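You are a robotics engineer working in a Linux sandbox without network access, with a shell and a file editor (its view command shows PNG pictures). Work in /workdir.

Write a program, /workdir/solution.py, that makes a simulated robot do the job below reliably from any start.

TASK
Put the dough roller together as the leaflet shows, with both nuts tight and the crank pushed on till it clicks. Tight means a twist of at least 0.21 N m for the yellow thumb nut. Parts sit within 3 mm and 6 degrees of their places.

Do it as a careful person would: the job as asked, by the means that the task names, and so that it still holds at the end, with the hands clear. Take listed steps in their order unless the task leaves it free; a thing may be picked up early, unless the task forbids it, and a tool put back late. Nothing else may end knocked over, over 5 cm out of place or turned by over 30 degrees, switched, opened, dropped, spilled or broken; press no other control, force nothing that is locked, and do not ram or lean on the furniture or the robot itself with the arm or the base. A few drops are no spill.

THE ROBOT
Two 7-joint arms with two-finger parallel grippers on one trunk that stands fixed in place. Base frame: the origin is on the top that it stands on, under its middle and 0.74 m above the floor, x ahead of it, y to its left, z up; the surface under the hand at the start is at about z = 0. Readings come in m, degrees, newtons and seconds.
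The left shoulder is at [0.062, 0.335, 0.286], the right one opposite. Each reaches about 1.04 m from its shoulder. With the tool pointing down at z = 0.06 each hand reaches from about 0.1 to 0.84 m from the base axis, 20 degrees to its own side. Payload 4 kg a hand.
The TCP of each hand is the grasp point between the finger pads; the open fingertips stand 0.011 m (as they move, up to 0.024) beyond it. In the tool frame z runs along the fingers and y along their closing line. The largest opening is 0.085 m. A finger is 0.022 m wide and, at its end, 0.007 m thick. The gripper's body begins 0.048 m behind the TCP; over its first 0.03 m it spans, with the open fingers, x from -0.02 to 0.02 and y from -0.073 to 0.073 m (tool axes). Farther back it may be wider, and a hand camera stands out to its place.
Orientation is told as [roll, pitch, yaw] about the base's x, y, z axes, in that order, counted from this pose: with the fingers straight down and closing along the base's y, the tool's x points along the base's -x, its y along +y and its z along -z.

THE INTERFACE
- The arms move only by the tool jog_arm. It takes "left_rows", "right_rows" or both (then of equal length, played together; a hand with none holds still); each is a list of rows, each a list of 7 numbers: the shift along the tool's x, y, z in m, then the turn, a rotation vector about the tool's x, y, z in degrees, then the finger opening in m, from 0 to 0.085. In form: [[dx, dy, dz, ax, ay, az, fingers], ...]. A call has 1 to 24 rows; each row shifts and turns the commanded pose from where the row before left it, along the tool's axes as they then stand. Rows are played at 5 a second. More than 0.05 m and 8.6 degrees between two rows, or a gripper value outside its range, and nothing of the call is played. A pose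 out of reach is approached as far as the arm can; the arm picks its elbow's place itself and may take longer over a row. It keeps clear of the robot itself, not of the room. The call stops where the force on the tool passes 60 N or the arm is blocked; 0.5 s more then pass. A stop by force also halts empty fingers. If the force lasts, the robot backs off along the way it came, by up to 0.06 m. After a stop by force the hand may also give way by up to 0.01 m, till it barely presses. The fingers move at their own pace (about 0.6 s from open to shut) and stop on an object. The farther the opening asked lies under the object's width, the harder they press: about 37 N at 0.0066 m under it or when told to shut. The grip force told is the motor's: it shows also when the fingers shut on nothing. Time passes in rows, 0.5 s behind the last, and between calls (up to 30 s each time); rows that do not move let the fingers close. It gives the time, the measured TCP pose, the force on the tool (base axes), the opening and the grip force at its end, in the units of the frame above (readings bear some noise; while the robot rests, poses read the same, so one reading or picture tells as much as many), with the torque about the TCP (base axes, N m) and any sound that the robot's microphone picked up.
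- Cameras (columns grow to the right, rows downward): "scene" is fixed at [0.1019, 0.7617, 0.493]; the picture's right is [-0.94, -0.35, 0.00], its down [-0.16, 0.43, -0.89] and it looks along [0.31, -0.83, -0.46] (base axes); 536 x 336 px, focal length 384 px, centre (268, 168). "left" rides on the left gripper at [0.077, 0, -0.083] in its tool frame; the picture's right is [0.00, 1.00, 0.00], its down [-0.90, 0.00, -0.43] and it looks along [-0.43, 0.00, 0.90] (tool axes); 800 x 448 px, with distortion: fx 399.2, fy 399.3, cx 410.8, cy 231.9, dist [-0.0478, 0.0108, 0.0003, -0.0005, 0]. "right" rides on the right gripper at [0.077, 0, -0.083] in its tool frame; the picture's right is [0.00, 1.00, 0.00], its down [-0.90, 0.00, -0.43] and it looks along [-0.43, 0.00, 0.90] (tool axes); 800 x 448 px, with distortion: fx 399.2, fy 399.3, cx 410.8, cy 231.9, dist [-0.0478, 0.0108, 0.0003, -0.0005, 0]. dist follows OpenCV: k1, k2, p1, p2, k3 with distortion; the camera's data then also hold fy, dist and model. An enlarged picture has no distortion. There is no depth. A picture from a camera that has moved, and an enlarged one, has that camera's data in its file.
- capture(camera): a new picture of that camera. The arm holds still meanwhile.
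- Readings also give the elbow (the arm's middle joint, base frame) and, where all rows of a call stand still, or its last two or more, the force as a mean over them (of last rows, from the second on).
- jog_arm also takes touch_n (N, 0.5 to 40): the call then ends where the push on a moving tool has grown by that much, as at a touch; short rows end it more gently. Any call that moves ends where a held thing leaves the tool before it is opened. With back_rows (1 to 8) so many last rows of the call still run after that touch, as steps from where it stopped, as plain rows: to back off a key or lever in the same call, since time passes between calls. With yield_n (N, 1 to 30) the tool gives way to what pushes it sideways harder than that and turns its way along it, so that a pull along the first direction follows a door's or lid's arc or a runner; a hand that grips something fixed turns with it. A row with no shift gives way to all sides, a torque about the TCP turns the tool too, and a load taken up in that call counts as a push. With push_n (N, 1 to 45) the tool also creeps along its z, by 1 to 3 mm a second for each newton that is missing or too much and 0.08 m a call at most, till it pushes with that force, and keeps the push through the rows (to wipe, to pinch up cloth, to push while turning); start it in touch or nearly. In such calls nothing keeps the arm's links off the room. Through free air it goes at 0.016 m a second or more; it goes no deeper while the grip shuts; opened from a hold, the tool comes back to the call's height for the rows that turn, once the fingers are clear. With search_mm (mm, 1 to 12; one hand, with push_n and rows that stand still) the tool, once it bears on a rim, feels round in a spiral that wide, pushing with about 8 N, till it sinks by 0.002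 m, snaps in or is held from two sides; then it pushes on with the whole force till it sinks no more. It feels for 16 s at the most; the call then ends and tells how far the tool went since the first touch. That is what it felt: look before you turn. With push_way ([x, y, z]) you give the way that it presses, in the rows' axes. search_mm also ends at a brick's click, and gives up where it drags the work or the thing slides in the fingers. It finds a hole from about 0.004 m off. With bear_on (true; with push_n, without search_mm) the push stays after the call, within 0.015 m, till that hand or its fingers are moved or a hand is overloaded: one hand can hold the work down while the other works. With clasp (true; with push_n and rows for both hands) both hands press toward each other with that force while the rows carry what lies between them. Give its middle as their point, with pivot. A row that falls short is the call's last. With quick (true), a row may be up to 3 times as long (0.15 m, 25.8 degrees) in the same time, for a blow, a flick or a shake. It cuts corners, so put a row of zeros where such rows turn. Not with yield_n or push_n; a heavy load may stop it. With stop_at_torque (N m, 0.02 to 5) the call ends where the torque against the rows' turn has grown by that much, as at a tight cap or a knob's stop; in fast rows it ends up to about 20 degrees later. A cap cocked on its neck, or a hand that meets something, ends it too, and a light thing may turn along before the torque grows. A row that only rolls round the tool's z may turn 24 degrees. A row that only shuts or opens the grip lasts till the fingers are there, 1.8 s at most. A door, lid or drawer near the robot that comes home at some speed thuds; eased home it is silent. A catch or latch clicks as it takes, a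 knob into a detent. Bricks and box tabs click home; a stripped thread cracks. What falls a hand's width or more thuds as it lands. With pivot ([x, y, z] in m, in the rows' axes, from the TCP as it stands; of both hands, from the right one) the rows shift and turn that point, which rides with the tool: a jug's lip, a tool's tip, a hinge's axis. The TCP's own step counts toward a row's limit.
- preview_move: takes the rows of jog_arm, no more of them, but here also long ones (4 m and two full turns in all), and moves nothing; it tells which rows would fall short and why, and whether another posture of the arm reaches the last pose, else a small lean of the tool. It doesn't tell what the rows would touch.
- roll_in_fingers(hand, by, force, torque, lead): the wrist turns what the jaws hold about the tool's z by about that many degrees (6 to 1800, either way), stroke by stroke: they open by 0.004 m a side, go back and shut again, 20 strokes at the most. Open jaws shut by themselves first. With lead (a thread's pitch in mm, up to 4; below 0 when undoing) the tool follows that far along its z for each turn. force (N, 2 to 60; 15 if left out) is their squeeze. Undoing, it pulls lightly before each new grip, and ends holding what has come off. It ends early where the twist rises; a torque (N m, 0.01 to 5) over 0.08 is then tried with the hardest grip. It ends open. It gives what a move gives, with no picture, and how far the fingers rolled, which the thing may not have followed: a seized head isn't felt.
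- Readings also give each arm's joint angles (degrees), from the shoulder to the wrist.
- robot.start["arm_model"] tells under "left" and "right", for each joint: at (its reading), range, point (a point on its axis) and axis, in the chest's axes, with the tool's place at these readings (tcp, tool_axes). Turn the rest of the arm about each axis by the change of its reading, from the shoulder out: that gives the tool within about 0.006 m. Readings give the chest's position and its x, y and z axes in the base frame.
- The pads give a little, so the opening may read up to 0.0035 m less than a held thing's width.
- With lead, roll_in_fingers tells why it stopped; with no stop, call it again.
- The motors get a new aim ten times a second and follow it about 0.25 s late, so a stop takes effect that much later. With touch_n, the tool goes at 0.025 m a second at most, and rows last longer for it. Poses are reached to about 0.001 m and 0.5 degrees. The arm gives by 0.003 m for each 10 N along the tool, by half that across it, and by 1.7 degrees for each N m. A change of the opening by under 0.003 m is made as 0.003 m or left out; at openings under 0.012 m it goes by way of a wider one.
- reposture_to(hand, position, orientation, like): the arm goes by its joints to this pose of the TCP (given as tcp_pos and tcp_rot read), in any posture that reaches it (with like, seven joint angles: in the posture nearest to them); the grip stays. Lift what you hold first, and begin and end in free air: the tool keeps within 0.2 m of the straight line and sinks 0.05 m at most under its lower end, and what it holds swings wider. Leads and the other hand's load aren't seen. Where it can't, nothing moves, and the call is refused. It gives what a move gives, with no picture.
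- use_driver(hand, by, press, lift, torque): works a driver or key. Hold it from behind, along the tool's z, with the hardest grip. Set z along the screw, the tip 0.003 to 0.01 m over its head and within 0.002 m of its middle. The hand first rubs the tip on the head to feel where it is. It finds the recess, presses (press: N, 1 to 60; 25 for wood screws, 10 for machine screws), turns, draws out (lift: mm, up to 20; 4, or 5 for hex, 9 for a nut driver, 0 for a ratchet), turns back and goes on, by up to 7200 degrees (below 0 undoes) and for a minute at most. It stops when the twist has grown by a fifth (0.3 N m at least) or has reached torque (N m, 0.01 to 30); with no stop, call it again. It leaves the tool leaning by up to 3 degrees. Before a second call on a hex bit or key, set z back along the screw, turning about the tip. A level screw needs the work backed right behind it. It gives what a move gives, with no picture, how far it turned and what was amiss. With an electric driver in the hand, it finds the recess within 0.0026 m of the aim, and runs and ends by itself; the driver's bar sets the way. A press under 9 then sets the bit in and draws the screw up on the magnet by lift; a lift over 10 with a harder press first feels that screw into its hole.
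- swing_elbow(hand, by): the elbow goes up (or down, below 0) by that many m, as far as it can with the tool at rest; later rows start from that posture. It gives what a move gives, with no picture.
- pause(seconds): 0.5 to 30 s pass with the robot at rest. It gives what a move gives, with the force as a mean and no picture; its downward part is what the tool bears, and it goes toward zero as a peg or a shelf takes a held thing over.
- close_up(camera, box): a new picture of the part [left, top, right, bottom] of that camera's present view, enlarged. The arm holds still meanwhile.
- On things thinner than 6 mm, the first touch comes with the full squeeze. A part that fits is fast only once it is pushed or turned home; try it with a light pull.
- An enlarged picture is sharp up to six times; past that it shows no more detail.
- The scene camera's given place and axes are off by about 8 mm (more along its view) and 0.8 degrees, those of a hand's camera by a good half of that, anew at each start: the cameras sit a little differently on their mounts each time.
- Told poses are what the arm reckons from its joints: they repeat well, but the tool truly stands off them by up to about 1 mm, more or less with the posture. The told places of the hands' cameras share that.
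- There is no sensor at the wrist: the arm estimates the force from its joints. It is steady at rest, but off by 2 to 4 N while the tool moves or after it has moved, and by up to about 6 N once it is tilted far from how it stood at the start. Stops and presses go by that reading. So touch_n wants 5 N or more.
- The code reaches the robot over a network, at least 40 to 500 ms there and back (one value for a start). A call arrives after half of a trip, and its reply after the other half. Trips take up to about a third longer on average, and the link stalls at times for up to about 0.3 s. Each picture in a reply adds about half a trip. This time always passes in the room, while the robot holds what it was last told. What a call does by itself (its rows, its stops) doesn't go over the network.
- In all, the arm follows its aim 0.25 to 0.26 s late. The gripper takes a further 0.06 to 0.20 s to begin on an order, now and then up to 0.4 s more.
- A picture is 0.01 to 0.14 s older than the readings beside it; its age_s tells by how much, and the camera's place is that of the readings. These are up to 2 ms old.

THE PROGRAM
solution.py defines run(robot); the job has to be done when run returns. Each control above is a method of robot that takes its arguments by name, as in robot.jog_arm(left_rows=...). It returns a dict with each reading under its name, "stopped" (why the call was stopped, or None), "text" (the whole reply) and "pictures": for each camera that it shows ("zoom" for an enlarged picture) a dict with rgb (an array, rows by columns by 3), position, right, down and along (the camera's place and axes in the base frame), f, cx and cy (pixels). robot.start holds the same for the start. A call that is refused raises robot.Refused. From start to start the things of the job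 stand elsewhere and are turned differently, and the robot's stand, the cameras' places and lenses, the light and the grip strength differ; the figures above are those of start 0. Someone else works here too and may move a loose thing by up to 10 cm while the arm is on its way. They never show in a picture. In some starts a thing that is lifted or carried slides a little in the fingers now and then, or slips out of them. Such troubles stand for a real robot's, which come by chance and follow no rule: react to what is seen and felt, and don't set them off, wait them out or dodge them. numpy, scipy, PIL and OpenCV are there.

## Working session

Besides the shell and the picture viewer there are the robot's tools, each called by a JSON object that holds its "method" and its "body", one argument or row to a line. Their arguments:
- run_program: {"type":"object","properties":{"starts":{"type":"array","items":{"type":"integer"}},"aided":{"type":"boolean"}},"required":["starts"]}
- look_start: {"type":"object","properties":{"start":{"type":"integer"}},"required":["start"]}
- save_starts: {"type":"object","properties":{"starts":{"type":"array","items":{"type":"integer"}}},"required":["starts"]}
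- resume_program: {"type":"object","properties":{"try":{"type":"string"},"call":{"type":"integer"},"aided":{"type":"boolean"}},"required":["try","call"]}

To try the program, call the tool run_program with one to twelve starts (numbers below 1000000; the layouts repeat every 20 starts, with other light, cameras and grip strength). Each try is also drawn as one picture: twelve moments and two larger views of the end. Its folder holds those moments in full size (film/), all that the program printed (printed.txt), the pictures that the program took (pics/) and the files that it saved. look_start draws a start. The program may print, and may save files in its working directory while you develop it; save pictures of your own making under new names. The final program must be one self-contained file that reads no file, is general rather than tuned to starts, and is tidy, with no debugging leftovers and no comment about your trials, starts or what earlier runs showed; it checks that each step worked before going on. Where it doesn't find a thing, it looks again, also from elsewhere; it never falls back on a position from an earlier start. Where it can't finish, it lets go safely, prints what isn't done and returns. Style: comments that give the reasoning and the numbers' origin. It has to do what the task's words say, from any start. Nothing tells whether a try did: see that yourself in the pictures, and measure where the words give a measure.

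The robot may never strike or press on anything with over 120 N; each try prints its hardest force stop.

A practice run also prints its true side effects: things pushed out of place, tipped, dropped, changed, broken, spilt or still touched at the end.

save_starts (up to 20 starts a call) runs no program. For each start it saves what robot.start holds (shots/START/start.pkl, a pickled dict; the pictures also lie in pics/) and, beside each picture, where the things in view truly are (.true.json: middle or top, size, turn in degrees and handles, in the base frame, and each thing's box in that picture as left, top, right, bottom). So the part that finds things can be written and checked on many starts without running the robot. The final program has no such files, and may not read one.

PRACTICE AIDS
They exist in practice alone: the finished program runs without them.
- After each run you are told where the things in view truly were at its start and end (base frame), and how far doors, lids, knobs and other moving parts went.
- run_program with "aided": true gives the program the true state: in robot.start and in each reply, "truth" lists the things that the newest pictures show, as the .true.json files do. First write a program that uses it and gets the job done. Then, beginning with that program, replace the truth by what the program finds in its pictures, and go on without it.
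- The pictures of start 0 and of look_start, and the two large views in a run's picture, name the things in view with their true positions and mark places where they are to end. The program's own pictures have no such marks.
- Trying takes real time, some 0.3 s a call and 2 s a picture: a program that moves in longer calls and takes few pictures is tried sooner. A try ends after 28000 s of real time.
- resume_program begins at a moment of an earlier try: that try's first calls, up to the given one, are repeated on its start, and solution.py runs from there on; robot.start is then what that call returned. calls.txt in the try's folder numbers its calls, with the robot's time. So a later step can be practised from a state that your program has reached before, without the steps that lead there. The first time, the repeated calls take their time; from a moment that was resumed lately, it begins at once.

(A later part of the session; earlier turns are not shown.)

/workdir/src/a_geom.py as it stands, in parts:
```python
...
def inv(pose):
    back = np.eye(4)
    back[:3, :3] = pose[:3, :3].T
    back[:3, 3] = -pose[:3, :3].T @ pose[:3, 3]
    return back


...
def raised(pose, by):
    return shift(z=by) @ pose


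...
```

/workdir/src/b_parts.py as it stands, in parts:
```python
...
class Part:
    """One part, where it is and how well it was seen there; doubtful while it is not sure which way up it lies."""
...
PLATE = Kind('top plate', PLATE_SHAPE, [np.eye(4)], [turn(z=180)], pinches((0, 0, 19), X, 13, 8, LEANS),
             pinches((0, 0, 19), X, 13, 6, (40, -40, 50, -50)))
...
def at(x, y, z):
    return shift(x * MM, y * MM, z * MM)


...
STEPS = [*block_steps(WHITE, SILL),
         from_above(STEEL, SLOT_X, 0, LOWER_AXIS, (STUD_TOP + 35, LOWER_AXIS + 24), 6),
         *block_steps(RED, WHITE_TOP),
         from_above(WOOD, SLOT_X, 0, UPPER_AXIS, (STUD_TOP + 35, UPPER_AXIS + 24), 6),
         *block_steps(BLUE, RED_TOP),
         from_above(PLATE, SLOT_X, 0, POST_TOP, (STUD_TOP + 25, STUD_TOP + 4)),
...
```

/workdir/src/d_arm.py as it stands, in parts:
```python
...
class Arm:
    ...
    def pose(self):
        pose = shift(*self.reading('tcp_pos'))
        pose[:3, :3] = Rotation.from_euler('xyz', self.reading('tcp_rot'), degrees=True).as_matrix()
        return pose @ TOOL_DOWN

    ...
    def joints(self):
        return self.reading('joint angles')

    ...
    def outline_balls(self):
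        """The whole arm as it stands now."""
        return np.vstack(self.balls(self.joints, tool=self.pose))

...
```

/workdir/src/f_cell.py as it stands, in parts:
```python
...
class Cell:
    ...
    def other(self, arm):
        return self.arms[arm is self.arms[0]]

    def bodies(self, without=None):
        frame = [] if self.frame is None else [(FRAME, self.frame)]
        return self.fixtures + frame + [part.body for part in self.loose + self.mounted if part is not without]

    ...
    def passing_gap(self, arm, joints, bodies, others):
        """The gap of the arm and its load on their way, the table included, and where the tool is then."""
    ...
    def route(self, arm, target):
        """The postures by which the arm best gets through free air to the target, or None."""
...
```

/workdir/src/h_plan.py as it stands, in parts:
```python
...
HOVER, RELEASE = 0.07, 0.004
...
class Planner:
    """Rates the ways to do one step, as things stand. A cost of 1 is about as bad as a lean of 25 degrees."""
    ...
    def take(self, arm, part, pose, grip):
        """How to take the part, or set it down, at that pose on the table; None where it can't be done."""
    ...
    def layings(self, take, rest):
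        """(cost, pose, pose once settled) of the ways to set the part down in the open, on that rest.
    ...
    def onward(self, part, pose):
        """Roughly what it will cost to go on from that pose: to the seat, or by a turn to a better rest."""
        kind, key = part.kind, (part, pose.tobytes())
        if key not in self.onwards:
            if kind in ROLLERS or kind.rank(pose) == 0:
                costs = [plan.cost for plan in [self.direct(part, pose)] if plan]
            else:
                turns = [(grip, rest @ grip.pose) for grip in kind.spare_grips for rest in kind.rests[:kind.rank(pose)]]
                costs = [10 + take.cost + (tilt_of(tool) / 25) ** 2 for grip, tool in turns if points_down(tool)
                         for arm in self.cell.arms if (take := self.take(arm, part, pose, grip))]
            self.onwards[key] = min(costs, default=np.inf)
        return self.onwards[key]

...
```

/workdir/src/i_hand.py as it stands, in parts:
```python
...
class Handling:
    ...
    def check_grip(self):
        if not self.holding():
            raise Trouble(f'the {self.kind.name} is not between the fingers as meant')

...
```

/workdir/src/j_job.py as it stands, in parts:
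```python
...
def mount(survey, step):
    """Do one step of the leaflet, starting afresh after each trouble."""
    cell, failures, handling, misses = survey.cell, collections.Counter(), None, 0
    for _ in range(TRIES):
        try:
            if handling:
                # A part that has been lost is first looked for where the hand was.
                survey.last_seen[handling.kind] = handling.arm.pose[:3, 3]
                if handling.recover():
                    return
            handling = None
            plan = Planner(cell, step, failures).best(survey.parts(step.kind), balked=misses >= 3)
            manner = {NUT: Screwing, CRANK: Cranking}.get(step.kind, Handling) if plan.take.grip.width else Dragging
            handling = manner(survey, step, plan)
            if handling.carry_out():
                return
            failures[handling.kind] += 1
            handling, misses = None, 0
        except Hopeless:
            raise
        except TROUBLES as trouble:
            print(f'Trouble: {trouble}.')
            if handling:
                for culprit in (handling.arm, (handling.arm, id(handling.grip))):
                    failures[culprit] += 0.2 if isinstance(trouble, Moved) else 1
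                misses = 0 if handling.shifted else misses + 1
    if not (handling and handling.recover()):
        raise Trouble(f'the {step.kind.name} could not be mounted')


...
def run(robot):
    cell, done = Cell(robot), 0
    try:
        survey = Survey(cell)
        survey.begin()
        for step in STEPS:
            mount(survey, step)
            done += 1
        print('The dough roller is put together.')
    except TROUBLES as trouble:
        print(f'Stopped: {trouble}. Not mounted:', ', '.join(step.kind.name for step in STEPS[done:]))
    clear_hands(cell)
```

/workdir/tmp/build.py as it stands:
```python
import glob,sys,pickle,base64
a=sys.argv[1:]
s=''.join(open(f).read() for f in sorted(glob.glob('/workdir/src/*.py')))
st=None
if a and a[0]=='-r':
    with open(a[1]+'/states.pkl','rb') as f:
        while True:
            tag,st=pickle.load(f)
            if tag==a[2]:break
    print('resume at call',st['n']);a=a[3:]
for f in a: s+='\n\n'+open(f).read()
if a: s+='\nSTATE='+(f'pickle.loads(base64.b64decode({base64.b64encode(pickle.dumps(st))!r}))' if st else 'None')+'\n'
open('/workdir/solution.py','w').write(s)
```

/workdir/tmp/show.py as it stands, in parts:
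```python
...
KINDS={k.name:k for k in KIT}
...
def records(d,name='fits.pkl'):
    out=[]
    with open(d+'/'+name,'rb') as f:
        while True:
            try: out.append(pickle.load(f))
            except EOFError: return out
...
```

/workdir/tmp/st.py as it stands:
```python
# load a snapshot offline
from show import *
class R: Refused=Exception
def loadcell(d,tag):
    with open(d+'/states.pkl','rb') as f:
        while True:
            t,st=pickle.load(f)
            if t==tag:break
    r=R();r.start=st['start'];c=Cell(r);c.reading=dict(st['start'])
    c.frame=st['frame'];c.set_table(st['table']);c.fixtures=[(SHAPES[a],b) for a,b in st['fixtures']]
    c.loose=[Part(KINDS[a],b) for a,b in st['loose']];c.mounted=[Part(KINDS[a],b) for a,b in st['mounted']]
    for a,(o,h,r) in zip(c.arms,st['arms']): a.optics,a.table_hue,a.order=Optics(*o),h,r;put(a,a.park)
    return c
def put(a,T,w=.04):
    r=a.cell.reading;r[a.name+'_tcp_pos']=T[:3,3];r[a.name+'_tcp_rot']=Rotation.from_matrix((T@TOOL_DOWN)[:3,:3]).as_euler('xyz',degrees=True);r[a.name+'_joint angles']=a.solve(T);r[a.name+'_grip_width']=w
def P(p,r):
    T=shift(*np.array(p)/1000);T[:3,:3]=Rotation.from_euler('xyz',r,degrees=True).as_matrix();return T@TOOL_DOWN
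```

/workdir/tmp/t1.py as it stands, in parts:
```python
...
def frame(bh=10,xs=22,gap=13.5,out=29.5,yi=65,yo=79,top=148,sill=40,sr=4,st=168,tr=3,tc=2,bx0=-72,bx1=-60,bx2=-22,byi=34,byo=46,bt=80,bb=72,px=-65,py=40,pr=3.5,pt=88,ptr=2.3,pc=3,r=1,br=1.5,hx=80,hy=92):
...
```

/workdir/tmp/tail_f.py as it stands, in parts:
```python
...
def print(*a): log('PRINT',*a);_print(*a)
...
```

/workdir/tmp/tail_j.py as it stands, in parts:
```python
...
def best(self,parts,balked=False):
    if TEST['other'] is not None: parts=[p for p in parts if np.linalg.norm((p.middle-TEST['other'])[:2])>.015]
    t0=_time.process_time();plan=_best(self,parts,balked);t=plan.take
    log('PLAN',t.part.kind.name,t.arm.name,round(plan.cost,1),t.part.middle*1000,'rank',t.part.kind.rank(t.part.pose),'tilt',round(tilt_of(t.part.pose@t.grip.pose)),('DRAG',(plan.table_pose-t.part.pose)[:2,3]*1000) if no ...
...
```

```bash
cd /workdir; L=runs/037_start127/log.txt; grep -n -E 'GOT|DROP|PLAN|SKIP|REAL' $L | cut -c1-150; n=$(grep -n 'GOT top plate stand' $L | cut -d: -f1); sed -n "$((n-22)),$((n+14))p" $L | cut -c1-220
```

```text
43:PLAN white block right 2.3 [132.98  90.01  13.3 ] rank 0 tilt 0   2s
85:PLAN white block left 4.2 [381.36 164.07  13.3 ] rank 0 tilt 0   2s
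128:PLAN steel roller right 1.7 [256.57 345.95  33.5 ] rank 0 tilt 10   0s
193:DROP top plate stand [305.02 306.67   8.  ] from 0.06
206:PLAN wooden roller left 2.4 [336.97 331.58  33.5 ] rank 0 tilt 10 table  10s
227:PLAN top plate left 6.9 [275.97 329.9   50.01] rank 0 tilt 20 ('DRAG', array([-70.71,  70.71]))  7s
246:PLAN top plate right 3.6 [254.82 366.88  25.25] rank 0 tilt 20   0s
261:GOT top plate stand
262:GOT trial trouble no clear way for the right hand
283:DROP crank edge [353.91  31.8   14.  ] from 0.03
303:PLAN crank left 3.0 [430.58 -23.82  12.07] rank 1 tilt 0   0s
318:GOT crank edge
319:GOT trial trouble no clear way for the left hand
343:DROP feed table stand [284.94 401.21   8.  ] from 0.06
356:PLAN feed table left 1.0 [294.09 399.19  49.43] rank 0 tilt 11   0s
368:GOT feed table stand
405:DROP wooden roller stand [337.8  366.11   8.  ] from 0.03
418:PLAN wooden roller left 3.7 [339.82 367.22  28.12] rank 0 tilt 0 table  3s
447:PLAN wooden roller left 0.7 [399.63 580.87  19.42] rank 1 tilt 0   0s
459:GOT wooden roller stand
  #219 close_up {'camera': 'left', 'box': [74, 64, 760, 448]}
  #220 t504 rep l   [205.8 480.1 242. ] [  0.3  -6.5 -90.1] F [ 1.8  1.3 -0.5] M [-0.25  0.16 -0.25] w 0.0 29.5 J [-49  -5   3 125  -4  65 -36] 
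  #222 close_up {'camera': 'left', 'box': [73, 63, 761, 448]}
  #223 t510 rep l   [261.8 342.  241.6] [  0.2  -6.5 134.9] F [ 0.7  2.2 -1.7] M [-0.33  0.1  -0.12] w 0.0 29.4 J [  1  -6  -2 126   4  66  41] 
  #225 close_up {'camera': 'left', 'box': [12, 6, 800, 448]}
EXAMINE top plate [205.26 400.61  50.01] -> top plate [254.82 366.88  25.25] 0 38
    TRUTH top plate [0.255, 0.367, 0.023] 128.0 0
PLAN top plate right 3.6 [254.82 366.88  25.25] rank 0 tilt 20   0s
  #226 t518 rep l   [300.8 469.4 400.6] [   0.2    0.1 -179.8] F [ 0.7  1.5 -1.1] M [-0.32  0.15 -0.18] w 0.0 29.9 J [-28  -5   2  94   0  91  30] 
  #227 t519 jog r 2  [ 300.7 -393.6  399.7] [   0.1    0.1 -180. ] F [-0.6  0.4  0.3] M [-0.12  0.03 -0.3 ] w 33.6 0.1 J  
  #228 t521 rep r   [ 473.5 -203.1  360.7] [  -3.3    5.5 -135.4] F [-0.8  0.1 -0.5] M [-0.04  0.02 -0.17] w 33.6 0.0 J [13 14  1 81 -6 82 33] 
  #229 t523 rep r   [474.7 100.1 260.5] [ -3.6  12.8 -93.3] F [-0.9  1.1 -0.7] M [-0.09  0.   -0.23] w 33.6 0.0 J [ 39  37  -1  64 -12  73  50] 
  #230 t526 rep r   [257.5 362.4 113.1] [  0.   19.9 -52. ] F [-1.9  1.6  0.1] M [-0.26 -0.06 -0.17] w 33.6 0.2 J [ 66  60  -2  48 -18  64  68] 
  #232 capture {'camera': 'right'}
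    notice 0.3s ['top p:0.74'] lost [] new [] shifted []
  #233 t530 jog r 2  [258.9 363.9  87.2] [  0.   20.  -51.4] F [-0.6  0.9  0.2] M [-0.16  0.24  0.01] w 33.6 0.1 J  
  #234 t532 jog r 9 {'touch_n': 10} [258.8 362.8  41.6] [  0.   19.9 -51.9] F [-0.5  1.5 -0.1] M [-0.24  0.   -0.16] w 33.6 0.2 J  
  #236 capture {'camera': 'right'}
  #237 t537 jog r 2  [258.4 362.4  42. ] [  0.1  19.9 -51.9] F [0.  1.7 0.1] M [-0.15  0.02 -0.2 ] w 13.9 38.6 J  
  #238 t539 jog r 7  [258.4 362.8 122.6] [  0.   20.3 -51.5] F [ 0.2  1.3 -2.4] M [-0.26  0.26 -0.09] w 13.9 38.6 J  
  #240 close_up {'camera': 'right', 'box': [48, 39, 778, 448]}
    fit see_load top plate q 0.81 moved [0.8  0.51 2.17] [ 0.19 -0.05  0.26]
GOT top plate stand
GOT trial trouble no clear way for the right hand
  #241 t547 jog r 24 {'touch_n': 7} [258.6 363.1  41.9] [  0.   20.2 -51.5] F [-1.2  0.9 -2.1] M [-0.21  0.08 -0.14] w 13.9 38.7 J  {'stopped': "stopped in row 23 (right hand): the force on the tool changed by as much as
  #242 t548 jog r 2  [259.3 362.4  42. ] [  0.   20.2 -51.5] F [-0.8  0.9 -0.7] M [-0.16  0.16 -0.14] w 22.3 0.2 J  
  #243 t550 jog r 7  [257.5 362.5 121.8] [  0.   20.2 -51.5] F [-0.3  2.1  1.5] M [-0.37  0.12 -0.12] w 22.3 0.0 J  
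  #244 t553 rep r   [474.5  98.1 265.9] [ -3.6  12.9 -92.8] F [0.  1.4 0.7] M [-0.29  0.11 -0.28] w 22.3 0.0 J [ 39  37  -2  64 -11  74  50] 
  #245 t555 rep r   [ 472.2 -204.9  362.4] [  -3.3    5.7 -135.3] F [-1.7  0.4 -0.7] M [-0.08 -0.12 -0.22] w 22.3 0.0 J [11 14 -2 81 -5 82 32] 
  #246 t558 rep r   [ 301.  -393.6  399.8] [   0.     0.1 -179.8] F [-1.   0.1  0.2] M [ 0.03 -0.09 -0.13] w 22.3 0.0 J [-15  -9   0  98   0  91  15] 
  #247 t560 jog r 2  [ 301.  -393.5  399.7] [   0.     0.1 -179.8] F [-1.3 -0.1  0.3] M [ 0.06 -0.13 -0.12] w 27.1 0.0 J  
  #248 t563 rep r   [ 409.5 -331.   256.4] [  0.2   0.  171.6] F [-0.9  0.4 -0.4] M [-0.04  0.02 -0.22] w 27.1 0.1 J [ -1   9  -1 106   0  64  -8] 
  #249 t565 rep r   [ 429.1 -234.6  101. ] [  0.    0.1 162.7] F [-1.2 -0.1 -0.2] M [ 0.12 -0.18 -0.21] w 27.1 0.1 J [ 15  27   1 116   0  37 -31] 
  #251 capture {'camera': 'right'}
    notice 0.4s ['top p:0.56', 'crank:0.44'] lost [] new [] shifted []
  #252 t569 jog r 1  [ 429.5 -234.5   76.7] [  0.3  -0.2 163.8] F [-0.4  0.6 -0.5] M [-0.15 -0.02 -0.08] w 27.1 0.2 J  
  #253 t571 jog r 10 {'touch_n': 10} [ 430.  -235.5   31.2] [ -0.1   0.1 163.7] F [-1.4 -0.7  0.2] M [ 0.1   0.02 -0.16] w 27.1 0.1 J  
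```

```bash
cd /workdir; cat > tmp/t66.py <<'E'
from st import *
d='/workdir/runs/037_start127'
R=[r for r in records(d)];rec=[r for r in R if r['tag']=='notice' and r['n']<=240][-1]
c=loadcell(d,'s3');c.loose=[Part(KINDS[a],b) for a,b in rec['bodies']]
p=[q for q in c.loose if q.kind is PLATE][0];step=[s for s in STEPS if s.kind is PLATE][0]
Pn=Planner(c,step,collections.Counter());plan=Pn.best([p]);t=plan.take;arm=t.arm
c.loose.remove(p);put(arm,raised(p.pose@t.grip.pose,.08),.0139);arm.load=p;arm.held=inv(t.grip.pose)
print(arm.name,arm.joints.round(),c.passing_gap(arm,arm.joints,c.bodies(),c.other(arm).outline_balls()))
T=c.frame@at(*step.waypoints[0])@plan.goal@t.grip.pose
print('to the seat',c.route(arm,T))
home=[q.pose for q in loadcell(d,'s3').loose if q.kind is PLATE][0]
print('home take',Pn.take(arm,p,home,t.grip) is not None,'route',c.route(arm,raised(home@t.grip.pose,HOVER)))
lay=sorted(Pn.layings(t,PLATE.rests[0]),key=lambda l:l[0]);print(len(lay))
for l in lay[:4]: print(l[0],l[1][:3,3],c.route(arm,raised(l[1]@t.grip.pose,HOVER)) is not None)
E
python3 tmp/t66.py
```

```text
right [ 67.  60.  -0.  46. -19.  66.  68.] (np.float64(0.05415090804260118), array([0.258, 0.364, 0.122]))
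to the seat [[ 55.609   8.441   0.    103.509 -16.622  42.568  45.204]
 [ 55.609  18.441  -0.    103.509 -16.622  42.568  45.204]]
home take False route None
0
```

```bash
cd /workdir; for d in runs/0[12][0-9]_* runs/03[0-46]_*; do if [ -f $d/printed.txt ] && grep -qE 'Trouble|Stopped' $d/printed.txt; then echo "$(basename $d): $(sed -E 's/Trouble: //; s/ is not between the fingers as meant/ SLIP/; s/The dough roller is put together/OK/; s/Not mounted.*//; s/the //g' $d/printed.txt | uniq -c | sed -E 's/^ +1 //; s/^ +//' | tr '\n' ' ' | cut -c1-260)"; fi; done | tail -60
```

```text
017_start12: 3 left hand stopped short: None. 8 crank is no longer between fingers. Stopped crank could not be mounted 
019_start12: 3 crank SLIP. 
020_start100: red block SLIP. right arm stopped on its way: stopped (right hand): held thing left tool; commanded pose is now measured one. no clear way for right hand. Stopped: no hand can take red block as it lies.  
020_start101: blue block lies otherwise than it seemed. OK. 
020_start102: white block lies otherwise than it seemed. OK. 
020_start103: left hand stopped short: stopped in row 7 (left hand): held thing left tool; commanded pose is now measured one. right hand stopped short: stopped in row 5 (right hand): held thing left tool; commanded pose is now measured one. OK. 
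021_start104: white block SLIP. right hand stopped short: stopped in row 6 (right hand): held thing left tool; commanded pose is now measured one. 10 no clear way for right hand. FAILED white block white block could not be mounted 13 no clear way for right hand. FAILED whit
021_start105: 2 white block SLIP. no clear way for left hand. red block SLIP. red block lies otherwise than it seemed. red block SLIP. 2 reposture_to was refused: it found no way there; nothing moved. 4 no clear way for right hand. blue block SLIP. 11 no clear way for right
021_start106: no clear way for right hand. 2 white block SLIP. 2 red block SLIP. 2 blue block SLIP. 3 reposture_to was refused: it found no way there; nothing moved. 2 thumb nut SLIP. feed table SLIP. top plate SLIP. crank SLIP. FAILED crank crank is nowhere to be seen wood
022_start107: 2 left hand stopped short: None. left hand stopped short: stopped in row 2 (left hand): force on tool passed its limit at 66 N (readings are from after stop); commanded pose is now measured one. 2 no clear way for left hand. 4 no clear way for right hand. thum
023_start107: white block lies otherwise than it seemed. steel roller lies otherwise than it seemed. OK. 
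023_start109: blue block SLIP. 4 reposture_to was refused: it found no way there; nothing moved. thumb nut lies otherwise than it seemed. 2 feed table lies otherwise than it seemed. OK. 
023_start110: left arm stopped on its way: stopped (left hand): held thing left tool; commanded pose is now measured one. 3 white block stuck on its way in. thumb nut lies otherwise than it seemed. nut does not come down on plate. Stopped: no hand can take thumb nut as it l
023_start111: white block stuck on its way in. blue block lies otherwise than it seemed. OK. 
024_start110: left hand stopped short: stopped in row 5 (left hand): held thing left tool; commanded pose is now measured one. OK. 
024_start112: top plate lies otherwise than it seemed. OK. 
024_start114: red block lies otherwise than it seemed. OK. 
025_start115: 3 left arm stopped on its way: stopped (left hand): held thing left tool; commanded pose is now measured one. OK. 
025_start116: steel roller lies otherwise than it seemed. OK. 
025_start117: thumb nut lies otherwise than it seemed. OK. 
026_start121: left arm stopped on its way: stopped (left hand): held thing left tool; commanded pose is now measured one. feed table SLIP. OK. 
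026_start122: left arm stopped on its way: stopped (left hand): held thing left tool; commanded pose is now measured one. left hand stopped short: stopped in row 7 (left hand): held thing left tool; commanded pose is now measured one. OK. 
026_start123: steel roller lies otherwise than it seemed. reposture_to was refused: it found no way there; nothing moved. OK. 
026_start124: steel roller lies otherwise than it seemed. OK. 
026_start127: steel roller lies otherwise than it seemed. OK. 
026_start129: white block lies otherwise than it seemed. feed table stuck on its way in. OK. 
027_start210: crank lies otherwise than it seemed. OK. 
027_start211: white block lies otherwise than it seemed. OK. 
027_start212: right hand stopped short: stopped in row 6 (right hand): held thing left tool; commanded pose is now measured one. OK. 
027_start213: feed table lies otherwise than it seemed. OK. 
027_start215: left hand stopped short: stopped in row 6 (left hand): held thing left tool; commanded pose is now measured one. thumb nut lies otherwise than it seemed. left hand stopped short: stopped in row 7 (left hand): held thing left tool; commanded pose is now measure
027_start218: left arm stopped on its way: stopped (left hand): held thing left tool; commanded pose is now measured one. left hand stopped short: stopped in row 5 (left hand): held thing left tool; commanded pose is now measured one. OK. 
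027_start219: red block lies otherwise than it seemed. OK. 
030_start300: left arm stopped on its way: stopped (left hand): held thing left tool; commanded pose is now measured one. blue block lies otherwise than it seemed. 2 right arm stopped on its way: stopped (right hand): held thing left tool; commanded pose is now measured one
030_start301: right arm stopped on its way: stopped (right hand): held thing left tool; commanded pose is now measured one. left arm stopped on its way: stopped (left hand): held thing left tool; commanded pose is now measured one. OK. 
030_start303: white block lies otherwise than it seemed. OK. 
030_start306: red block lies otherwise than it seemed. OK. 
030_start309: left arm stopped on its way: stopped (left hand): held thing left tool; commanded pose is now measured one. Stopped: white block is nowhere to be seen.  
031_start309: left hand stopped short: stopped in row 5 (left hand): held thing left tool; commanded pose is now measured one. thumb nut lies otherwise than it seemed. OK. 
034_start400: white block lies otherwise than it seemed. right arm stopped on its way: stopped (right hand): held thing left tool; commanded pose is now measured one. Stopped: red block could not be mounted.  
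034_start402: white block lies otherwise than it seemed. OK. 
034_start403: 2 right arm stopped on its way: stopped (right hand): held thing left tool; commanded pose is now measured one. OK. 
034_start405: white block lies otherwise than it seemed. OK. 
034_start406: blue block lies otherwise than it seemed. OK. 
034_start407: 2 top plate lies otherwise than it seemed. OK. 
034_start408: red block lies otherwise than it seemed. left hand stopped short: stopped in row 6 (left hand): held thing left tool; commanded pose is now measured one. left hand stopped short: stopped in row 7 (left hand): held thing left tool; commanded pose is now measure
034_start409: left hand stopped short: stopped in row 7 (left hand): held thing left tool; commanded pose is now measured one. OK. 
```

```bash
cd /workdir; cat tmp/t49.py | head -40; echo ------; cat tmp/t34.py | head -50; python3 tmp/build.py; python3 -m pyflakes solution.py 2>&1 | head
```

```text
# planner and routes with the corrected leaflet, on the snapshots of earlier runs
from st import *
import glob
dirs=[glob.glob(f'/workdir/runs/02[456]_start{n}')[-1] for n in (110,112,113,114,115,116,117,118,119,*range(120,130))]
for d in dirs[int(sys.argv[1])::2]:
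    out=[]
    for i,step in enumerate(STEPS):
        try:c=loadcell(d,f's{i}')
        except EOFError:break
        k=[s is LEAFLET for s,_ in c.fixtures].index(True)
        c.fixtures[k]=LEAFLET,raised(c.fixtures[k][1]@turn(y=28-36),-.003)
        parts=[p for p in c.loose if p.kind is step.kind]
        try:
            p=Planner(c,step,collections.Counter()).best(parts);t=p.take
            hov=raised(t.part.pose@t.grip.pose,HOVER);t.arm.cell.reading[t.arm.name+'_grip_width']=t.grip.width+2*t.clearance
            ok=c.route(t.arm,hov) is not None
            if ok and p.goal is not None:
                put(t.arm,hov,t.grip.width);c.loose.remove(t.part);t.arm.load,t.arm.held=t.part,inv(t.grip.pose)
                ok=c.route(t.arm,c.frame@at(*step.waypoints[0])@p.goal@t.grip.pose) is not None
            out.append(f'{p.cost:.0f}'+('T' if p.goal is None else '')+('' if ok else '!ROUTE'))
        except Trouble as e: out.append('!'+str(e)[:30])
    print(d[-3:],*out,flush=True)
------
# first survey on the 20 saved layouts
from t10 import *
for d in DIRS[int(sys.argv[1])::2]:
    s=int(d.split('start')[1]);views,tr=load(d);c=mkcell(s%20,tr);true=c.loose;c.loose=[];c.fixtures.pop()
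    V=[]
    for h in('left','right'):
        vs=[v for k,v in views.items() if k[0]==h and k[1][0]!='c'];hue=table_hue(vs)
        for v in vs:v.table_hue=hue
        V+=vs
    Survey(c).notice(V);o=[]
    for t in true:
        if not any(p.kind is t.kind and t.kind.same(p.pose,t.pose,.006,10) for p in c.loose):o.append(('miss',t.kind.name,t.middle[:2]))
    for p in c.loose:
        if not any(p.kind is t.kind and t.kind.same(p.pose,t.pose,.006,10) for t in true):o.append(('false',p.kind.name,p.middle[:2]))
    print(s,len(V),o)
python3.13: No module named pyflakes
```

```bash
cd /workdir; (python3 tmp/t49.py 0; python3 tmp/t34.py 0) > tmp/r0.out 2>&1 & (python3 tmp/t49.py 1; python3 tmp/t34.py 1) > tmp/r1.out 2>&1; wait; cat tmp/r0.out tmp/r1.out | cut -c1-200
cat > tmp/unused.py <<'E'
import ast,re,collections
s=open('/workdir/solution.py').read();t=ast.parse(s);words=collections.Counter(re.findall(r'\w+',re.sub(r'#.*','',s)))
for n in ast.walk(t):
    names=[]
    if isinstance(n,(ast.FunctionDef,ast.ClassDef)): names=[n.name]+([a.arg for a in n.args.args] if isinstance(n,ast.FunctionDef) else [])
    elif isinstance(n,ast.Name) and isinstance(n.ctx,ast.Store): names=[n.id]
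    elif isinstance(n,ast.Attribute) and isinstance(n.ctx,ast.Store): names=[n.attr]
    elif isinstance(n,ast.alias): names=[n.asname or n.name]
    for x in names:
        if words[x]==1: print('unused',x)
for f in ast.walk(t):
    if isinstance(f,ast.FunctionDef):
        st={n.id for n in ast.walk(f) if isinstance(n,ast.Name) and isinstance(n.ctx,ast.Store)}|{a.arg for a in f.args.args}
        ld={n.id for n in ast.walk(f) if isinstance(n,ast.Name) and isinstance(n.ctx,ast.Load)}
        if st-ld-{'_','self'}: print(f.name,st-ld-{'_','self'})
print(max(map(len,s.split('\n'))),len(s.split('\n')))
E
python3 tmp/unused.py; grep -n -i -E '\b(trial|start [0-9]|run [0-9]|debug|earlier run|todo)' solution.py; sed -n 1,30p solution.py
```

```text
Still running in the background as job /tmp/bash_jobs.1000/7cdcd0464fb3 (pid 15471).
```

```bash
cd /workdir; J=/tmp/bash_jobs.1000/7cdcd0464fb3; ls $J; cat $J/rc 2>/dev/null; cat $J/stdout $J/stderr | cut -c1-200; echo ---; cat tmp/r0.out tmp/r1.out | cut -c1-200; ps aux | grep -E 'python3 tmp' | grep -v grep
```

```text
pid
rc
stderr
stdout
waiter
0
110 2 5 1 1 5 1 2 3 1 1 1 1 2
113 2 5 1 1 1 1 3 5 1 1 1 1 2
115 3 12T 2 1 4 1 2 3 1 1 2T 1 2
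117 2 7 4 1 5 1 2 5 1 1 3T 1 2
119 2 3 1 1 4 1 1 2 1 1 3 1 3T
121 2 5 1 1 2 1 2 3 1 1 4T 1 2
123 2 4T 4 1 1 1 1 4 3 1 2T 1 2
125 4 3 1 1 1 1 2 6 1 3T 3T 1 2
127 2 4 2 1 1 2 2 7T 1 2T 4T 1 2
129 3 2 5 3 5 1 2 1 1 1 1 1 2
23 11 []
27 11 []
34 11 []
37 11 []
41 11 []
112 2 2 1 1 3 1 2 2 3 1 2T 1 2
114 2 3 1 1 2 1 2 2 2 2 4 1 2
116 2 2 2 1 1 1 2 2 1 1 4 3 2
118 2 2 2 1 1 1 9 3T 1 1 1 1 2
120 2 2 1 1 1 1 2 2 2 1 1 1 2
122 3 4 1 1 1 1 2 2 1 1 2T 1 2
124 4 4T 2 1 1 1 2 2 1 1 2T 1 2
126 4 3T 2 1 5 1 1 4 1 1 1 1 2
128 2 2 1 1 4 1 2 2 1 1 4 1 2
25 11 []
31 11 []
36 11 []
39 11 []
unused run
reseat {'pose'}
120 2382
1188:    trials = []
1195:        trials += found
1196:    least = max(0.3, max(overlap for overlap, _, _ in trials) - 0.15)
1198:             for overlap, _, pose in trials if overlap > least]
"""Puts the dough roller together as its leaflet shows.

The hands' cameras find the frame and the parts by fitting models of them to the pictures. For each of the leaflet's
steps a hand and a grip are chosen; the part is lined up over its seat by eye, brought home by feel, and checked in a
picture from the side. A part that has been moved or lost is looked for anew, and turned over if need be.
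"""
import collections
import functools
import itertools

import cv2
import numpy as np
from scipy.optimize import least_squares
from scipy.sparse.csgraph import dijkstra
from scipy.spatial import ConvexHull
from scipy.spatial.distance import cdist
from scipy.spatial.transform import Rotation

MM = 0.001


# ---------------------------------------------------------------- poses
# A pose is a 4 x 4 matrix from a thing's own axes to the base frame, in metres.

def shift(x=0.0, y=0.0, z=0.0):
    pose = np.eye(4)
    pose[:3, 3] = x, y, z
    return pose


---
110 2 5 1 1 5 1 2 3 1 1 1 1 2
113 2 5 1 1 1 1 3 5 1 1 1 1 2
115 3 12T 2 1 4 1 2 3 1 1 2T 1 2
117 2 7 4 1 5 1 2 5 1 1 3T 1 2
119 2 3 1 1 4 1 1 2 1 1 3 1 3T
121 2 5 1 1 2 1 2 3 1 1 4T 1 2
123 2 4T 4 1 1 1 1 4 3 1 2T 1 2
125 4 3 1 1 1 1 2 6 1 3T 3T 1 2
127 2 4 2 1 1 2 2 7T 1 2T 4T 1 2
129 3 2 5 3 5 1 2 1 1 1 1 1 2
23 11 []
27 11 []
34 11 []
37 11 []
41 11 []
112 2 2 1 1 3 1 2 2 3 1 2T 1 2
114 2 3 1 1 2 1 2 2 2 2 4 1 2
116 2 2 2 1 1 1 2 2 1 1 4 3 2
118 2 2 2 1 1 1 9 3T 1 1 1 1 2
120 2 2 1 1 1 1 2 2 2 1 1 1 2
122 3 4 1 1 1 1 2 2 1 1 2T 1 2
124 4 4T 2 1 1 1 2 2 1 1 2T 1 2
126 4 3T 2 1 5 1 1 4 1 1 1 1 2
128 2 2 1 1 4 1 2 2 1 1 4 1 2
25 11 []
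31 11 []
36 11 []
39 11 []
```

```bash
cd /workdir; sed -i 's/\btrials\b/candidates/g' src/e_find.py; python3 tmp/build.py; python3 tmp/unused.py; python3 -c "
import importlib.util as u;s=u.spec_from_file_location('s','solution.py');m=u.module_from_spec(s);s.loader.exec_module(m);print('ok')"; grep -n -E 'open\(|pickle|truth' solution.py; cp solution.py bak/final_038.py; cp src/*.py bak/ctx10a/
```

```text
unused run
reseat {'pose'}
120 2382
ok
```

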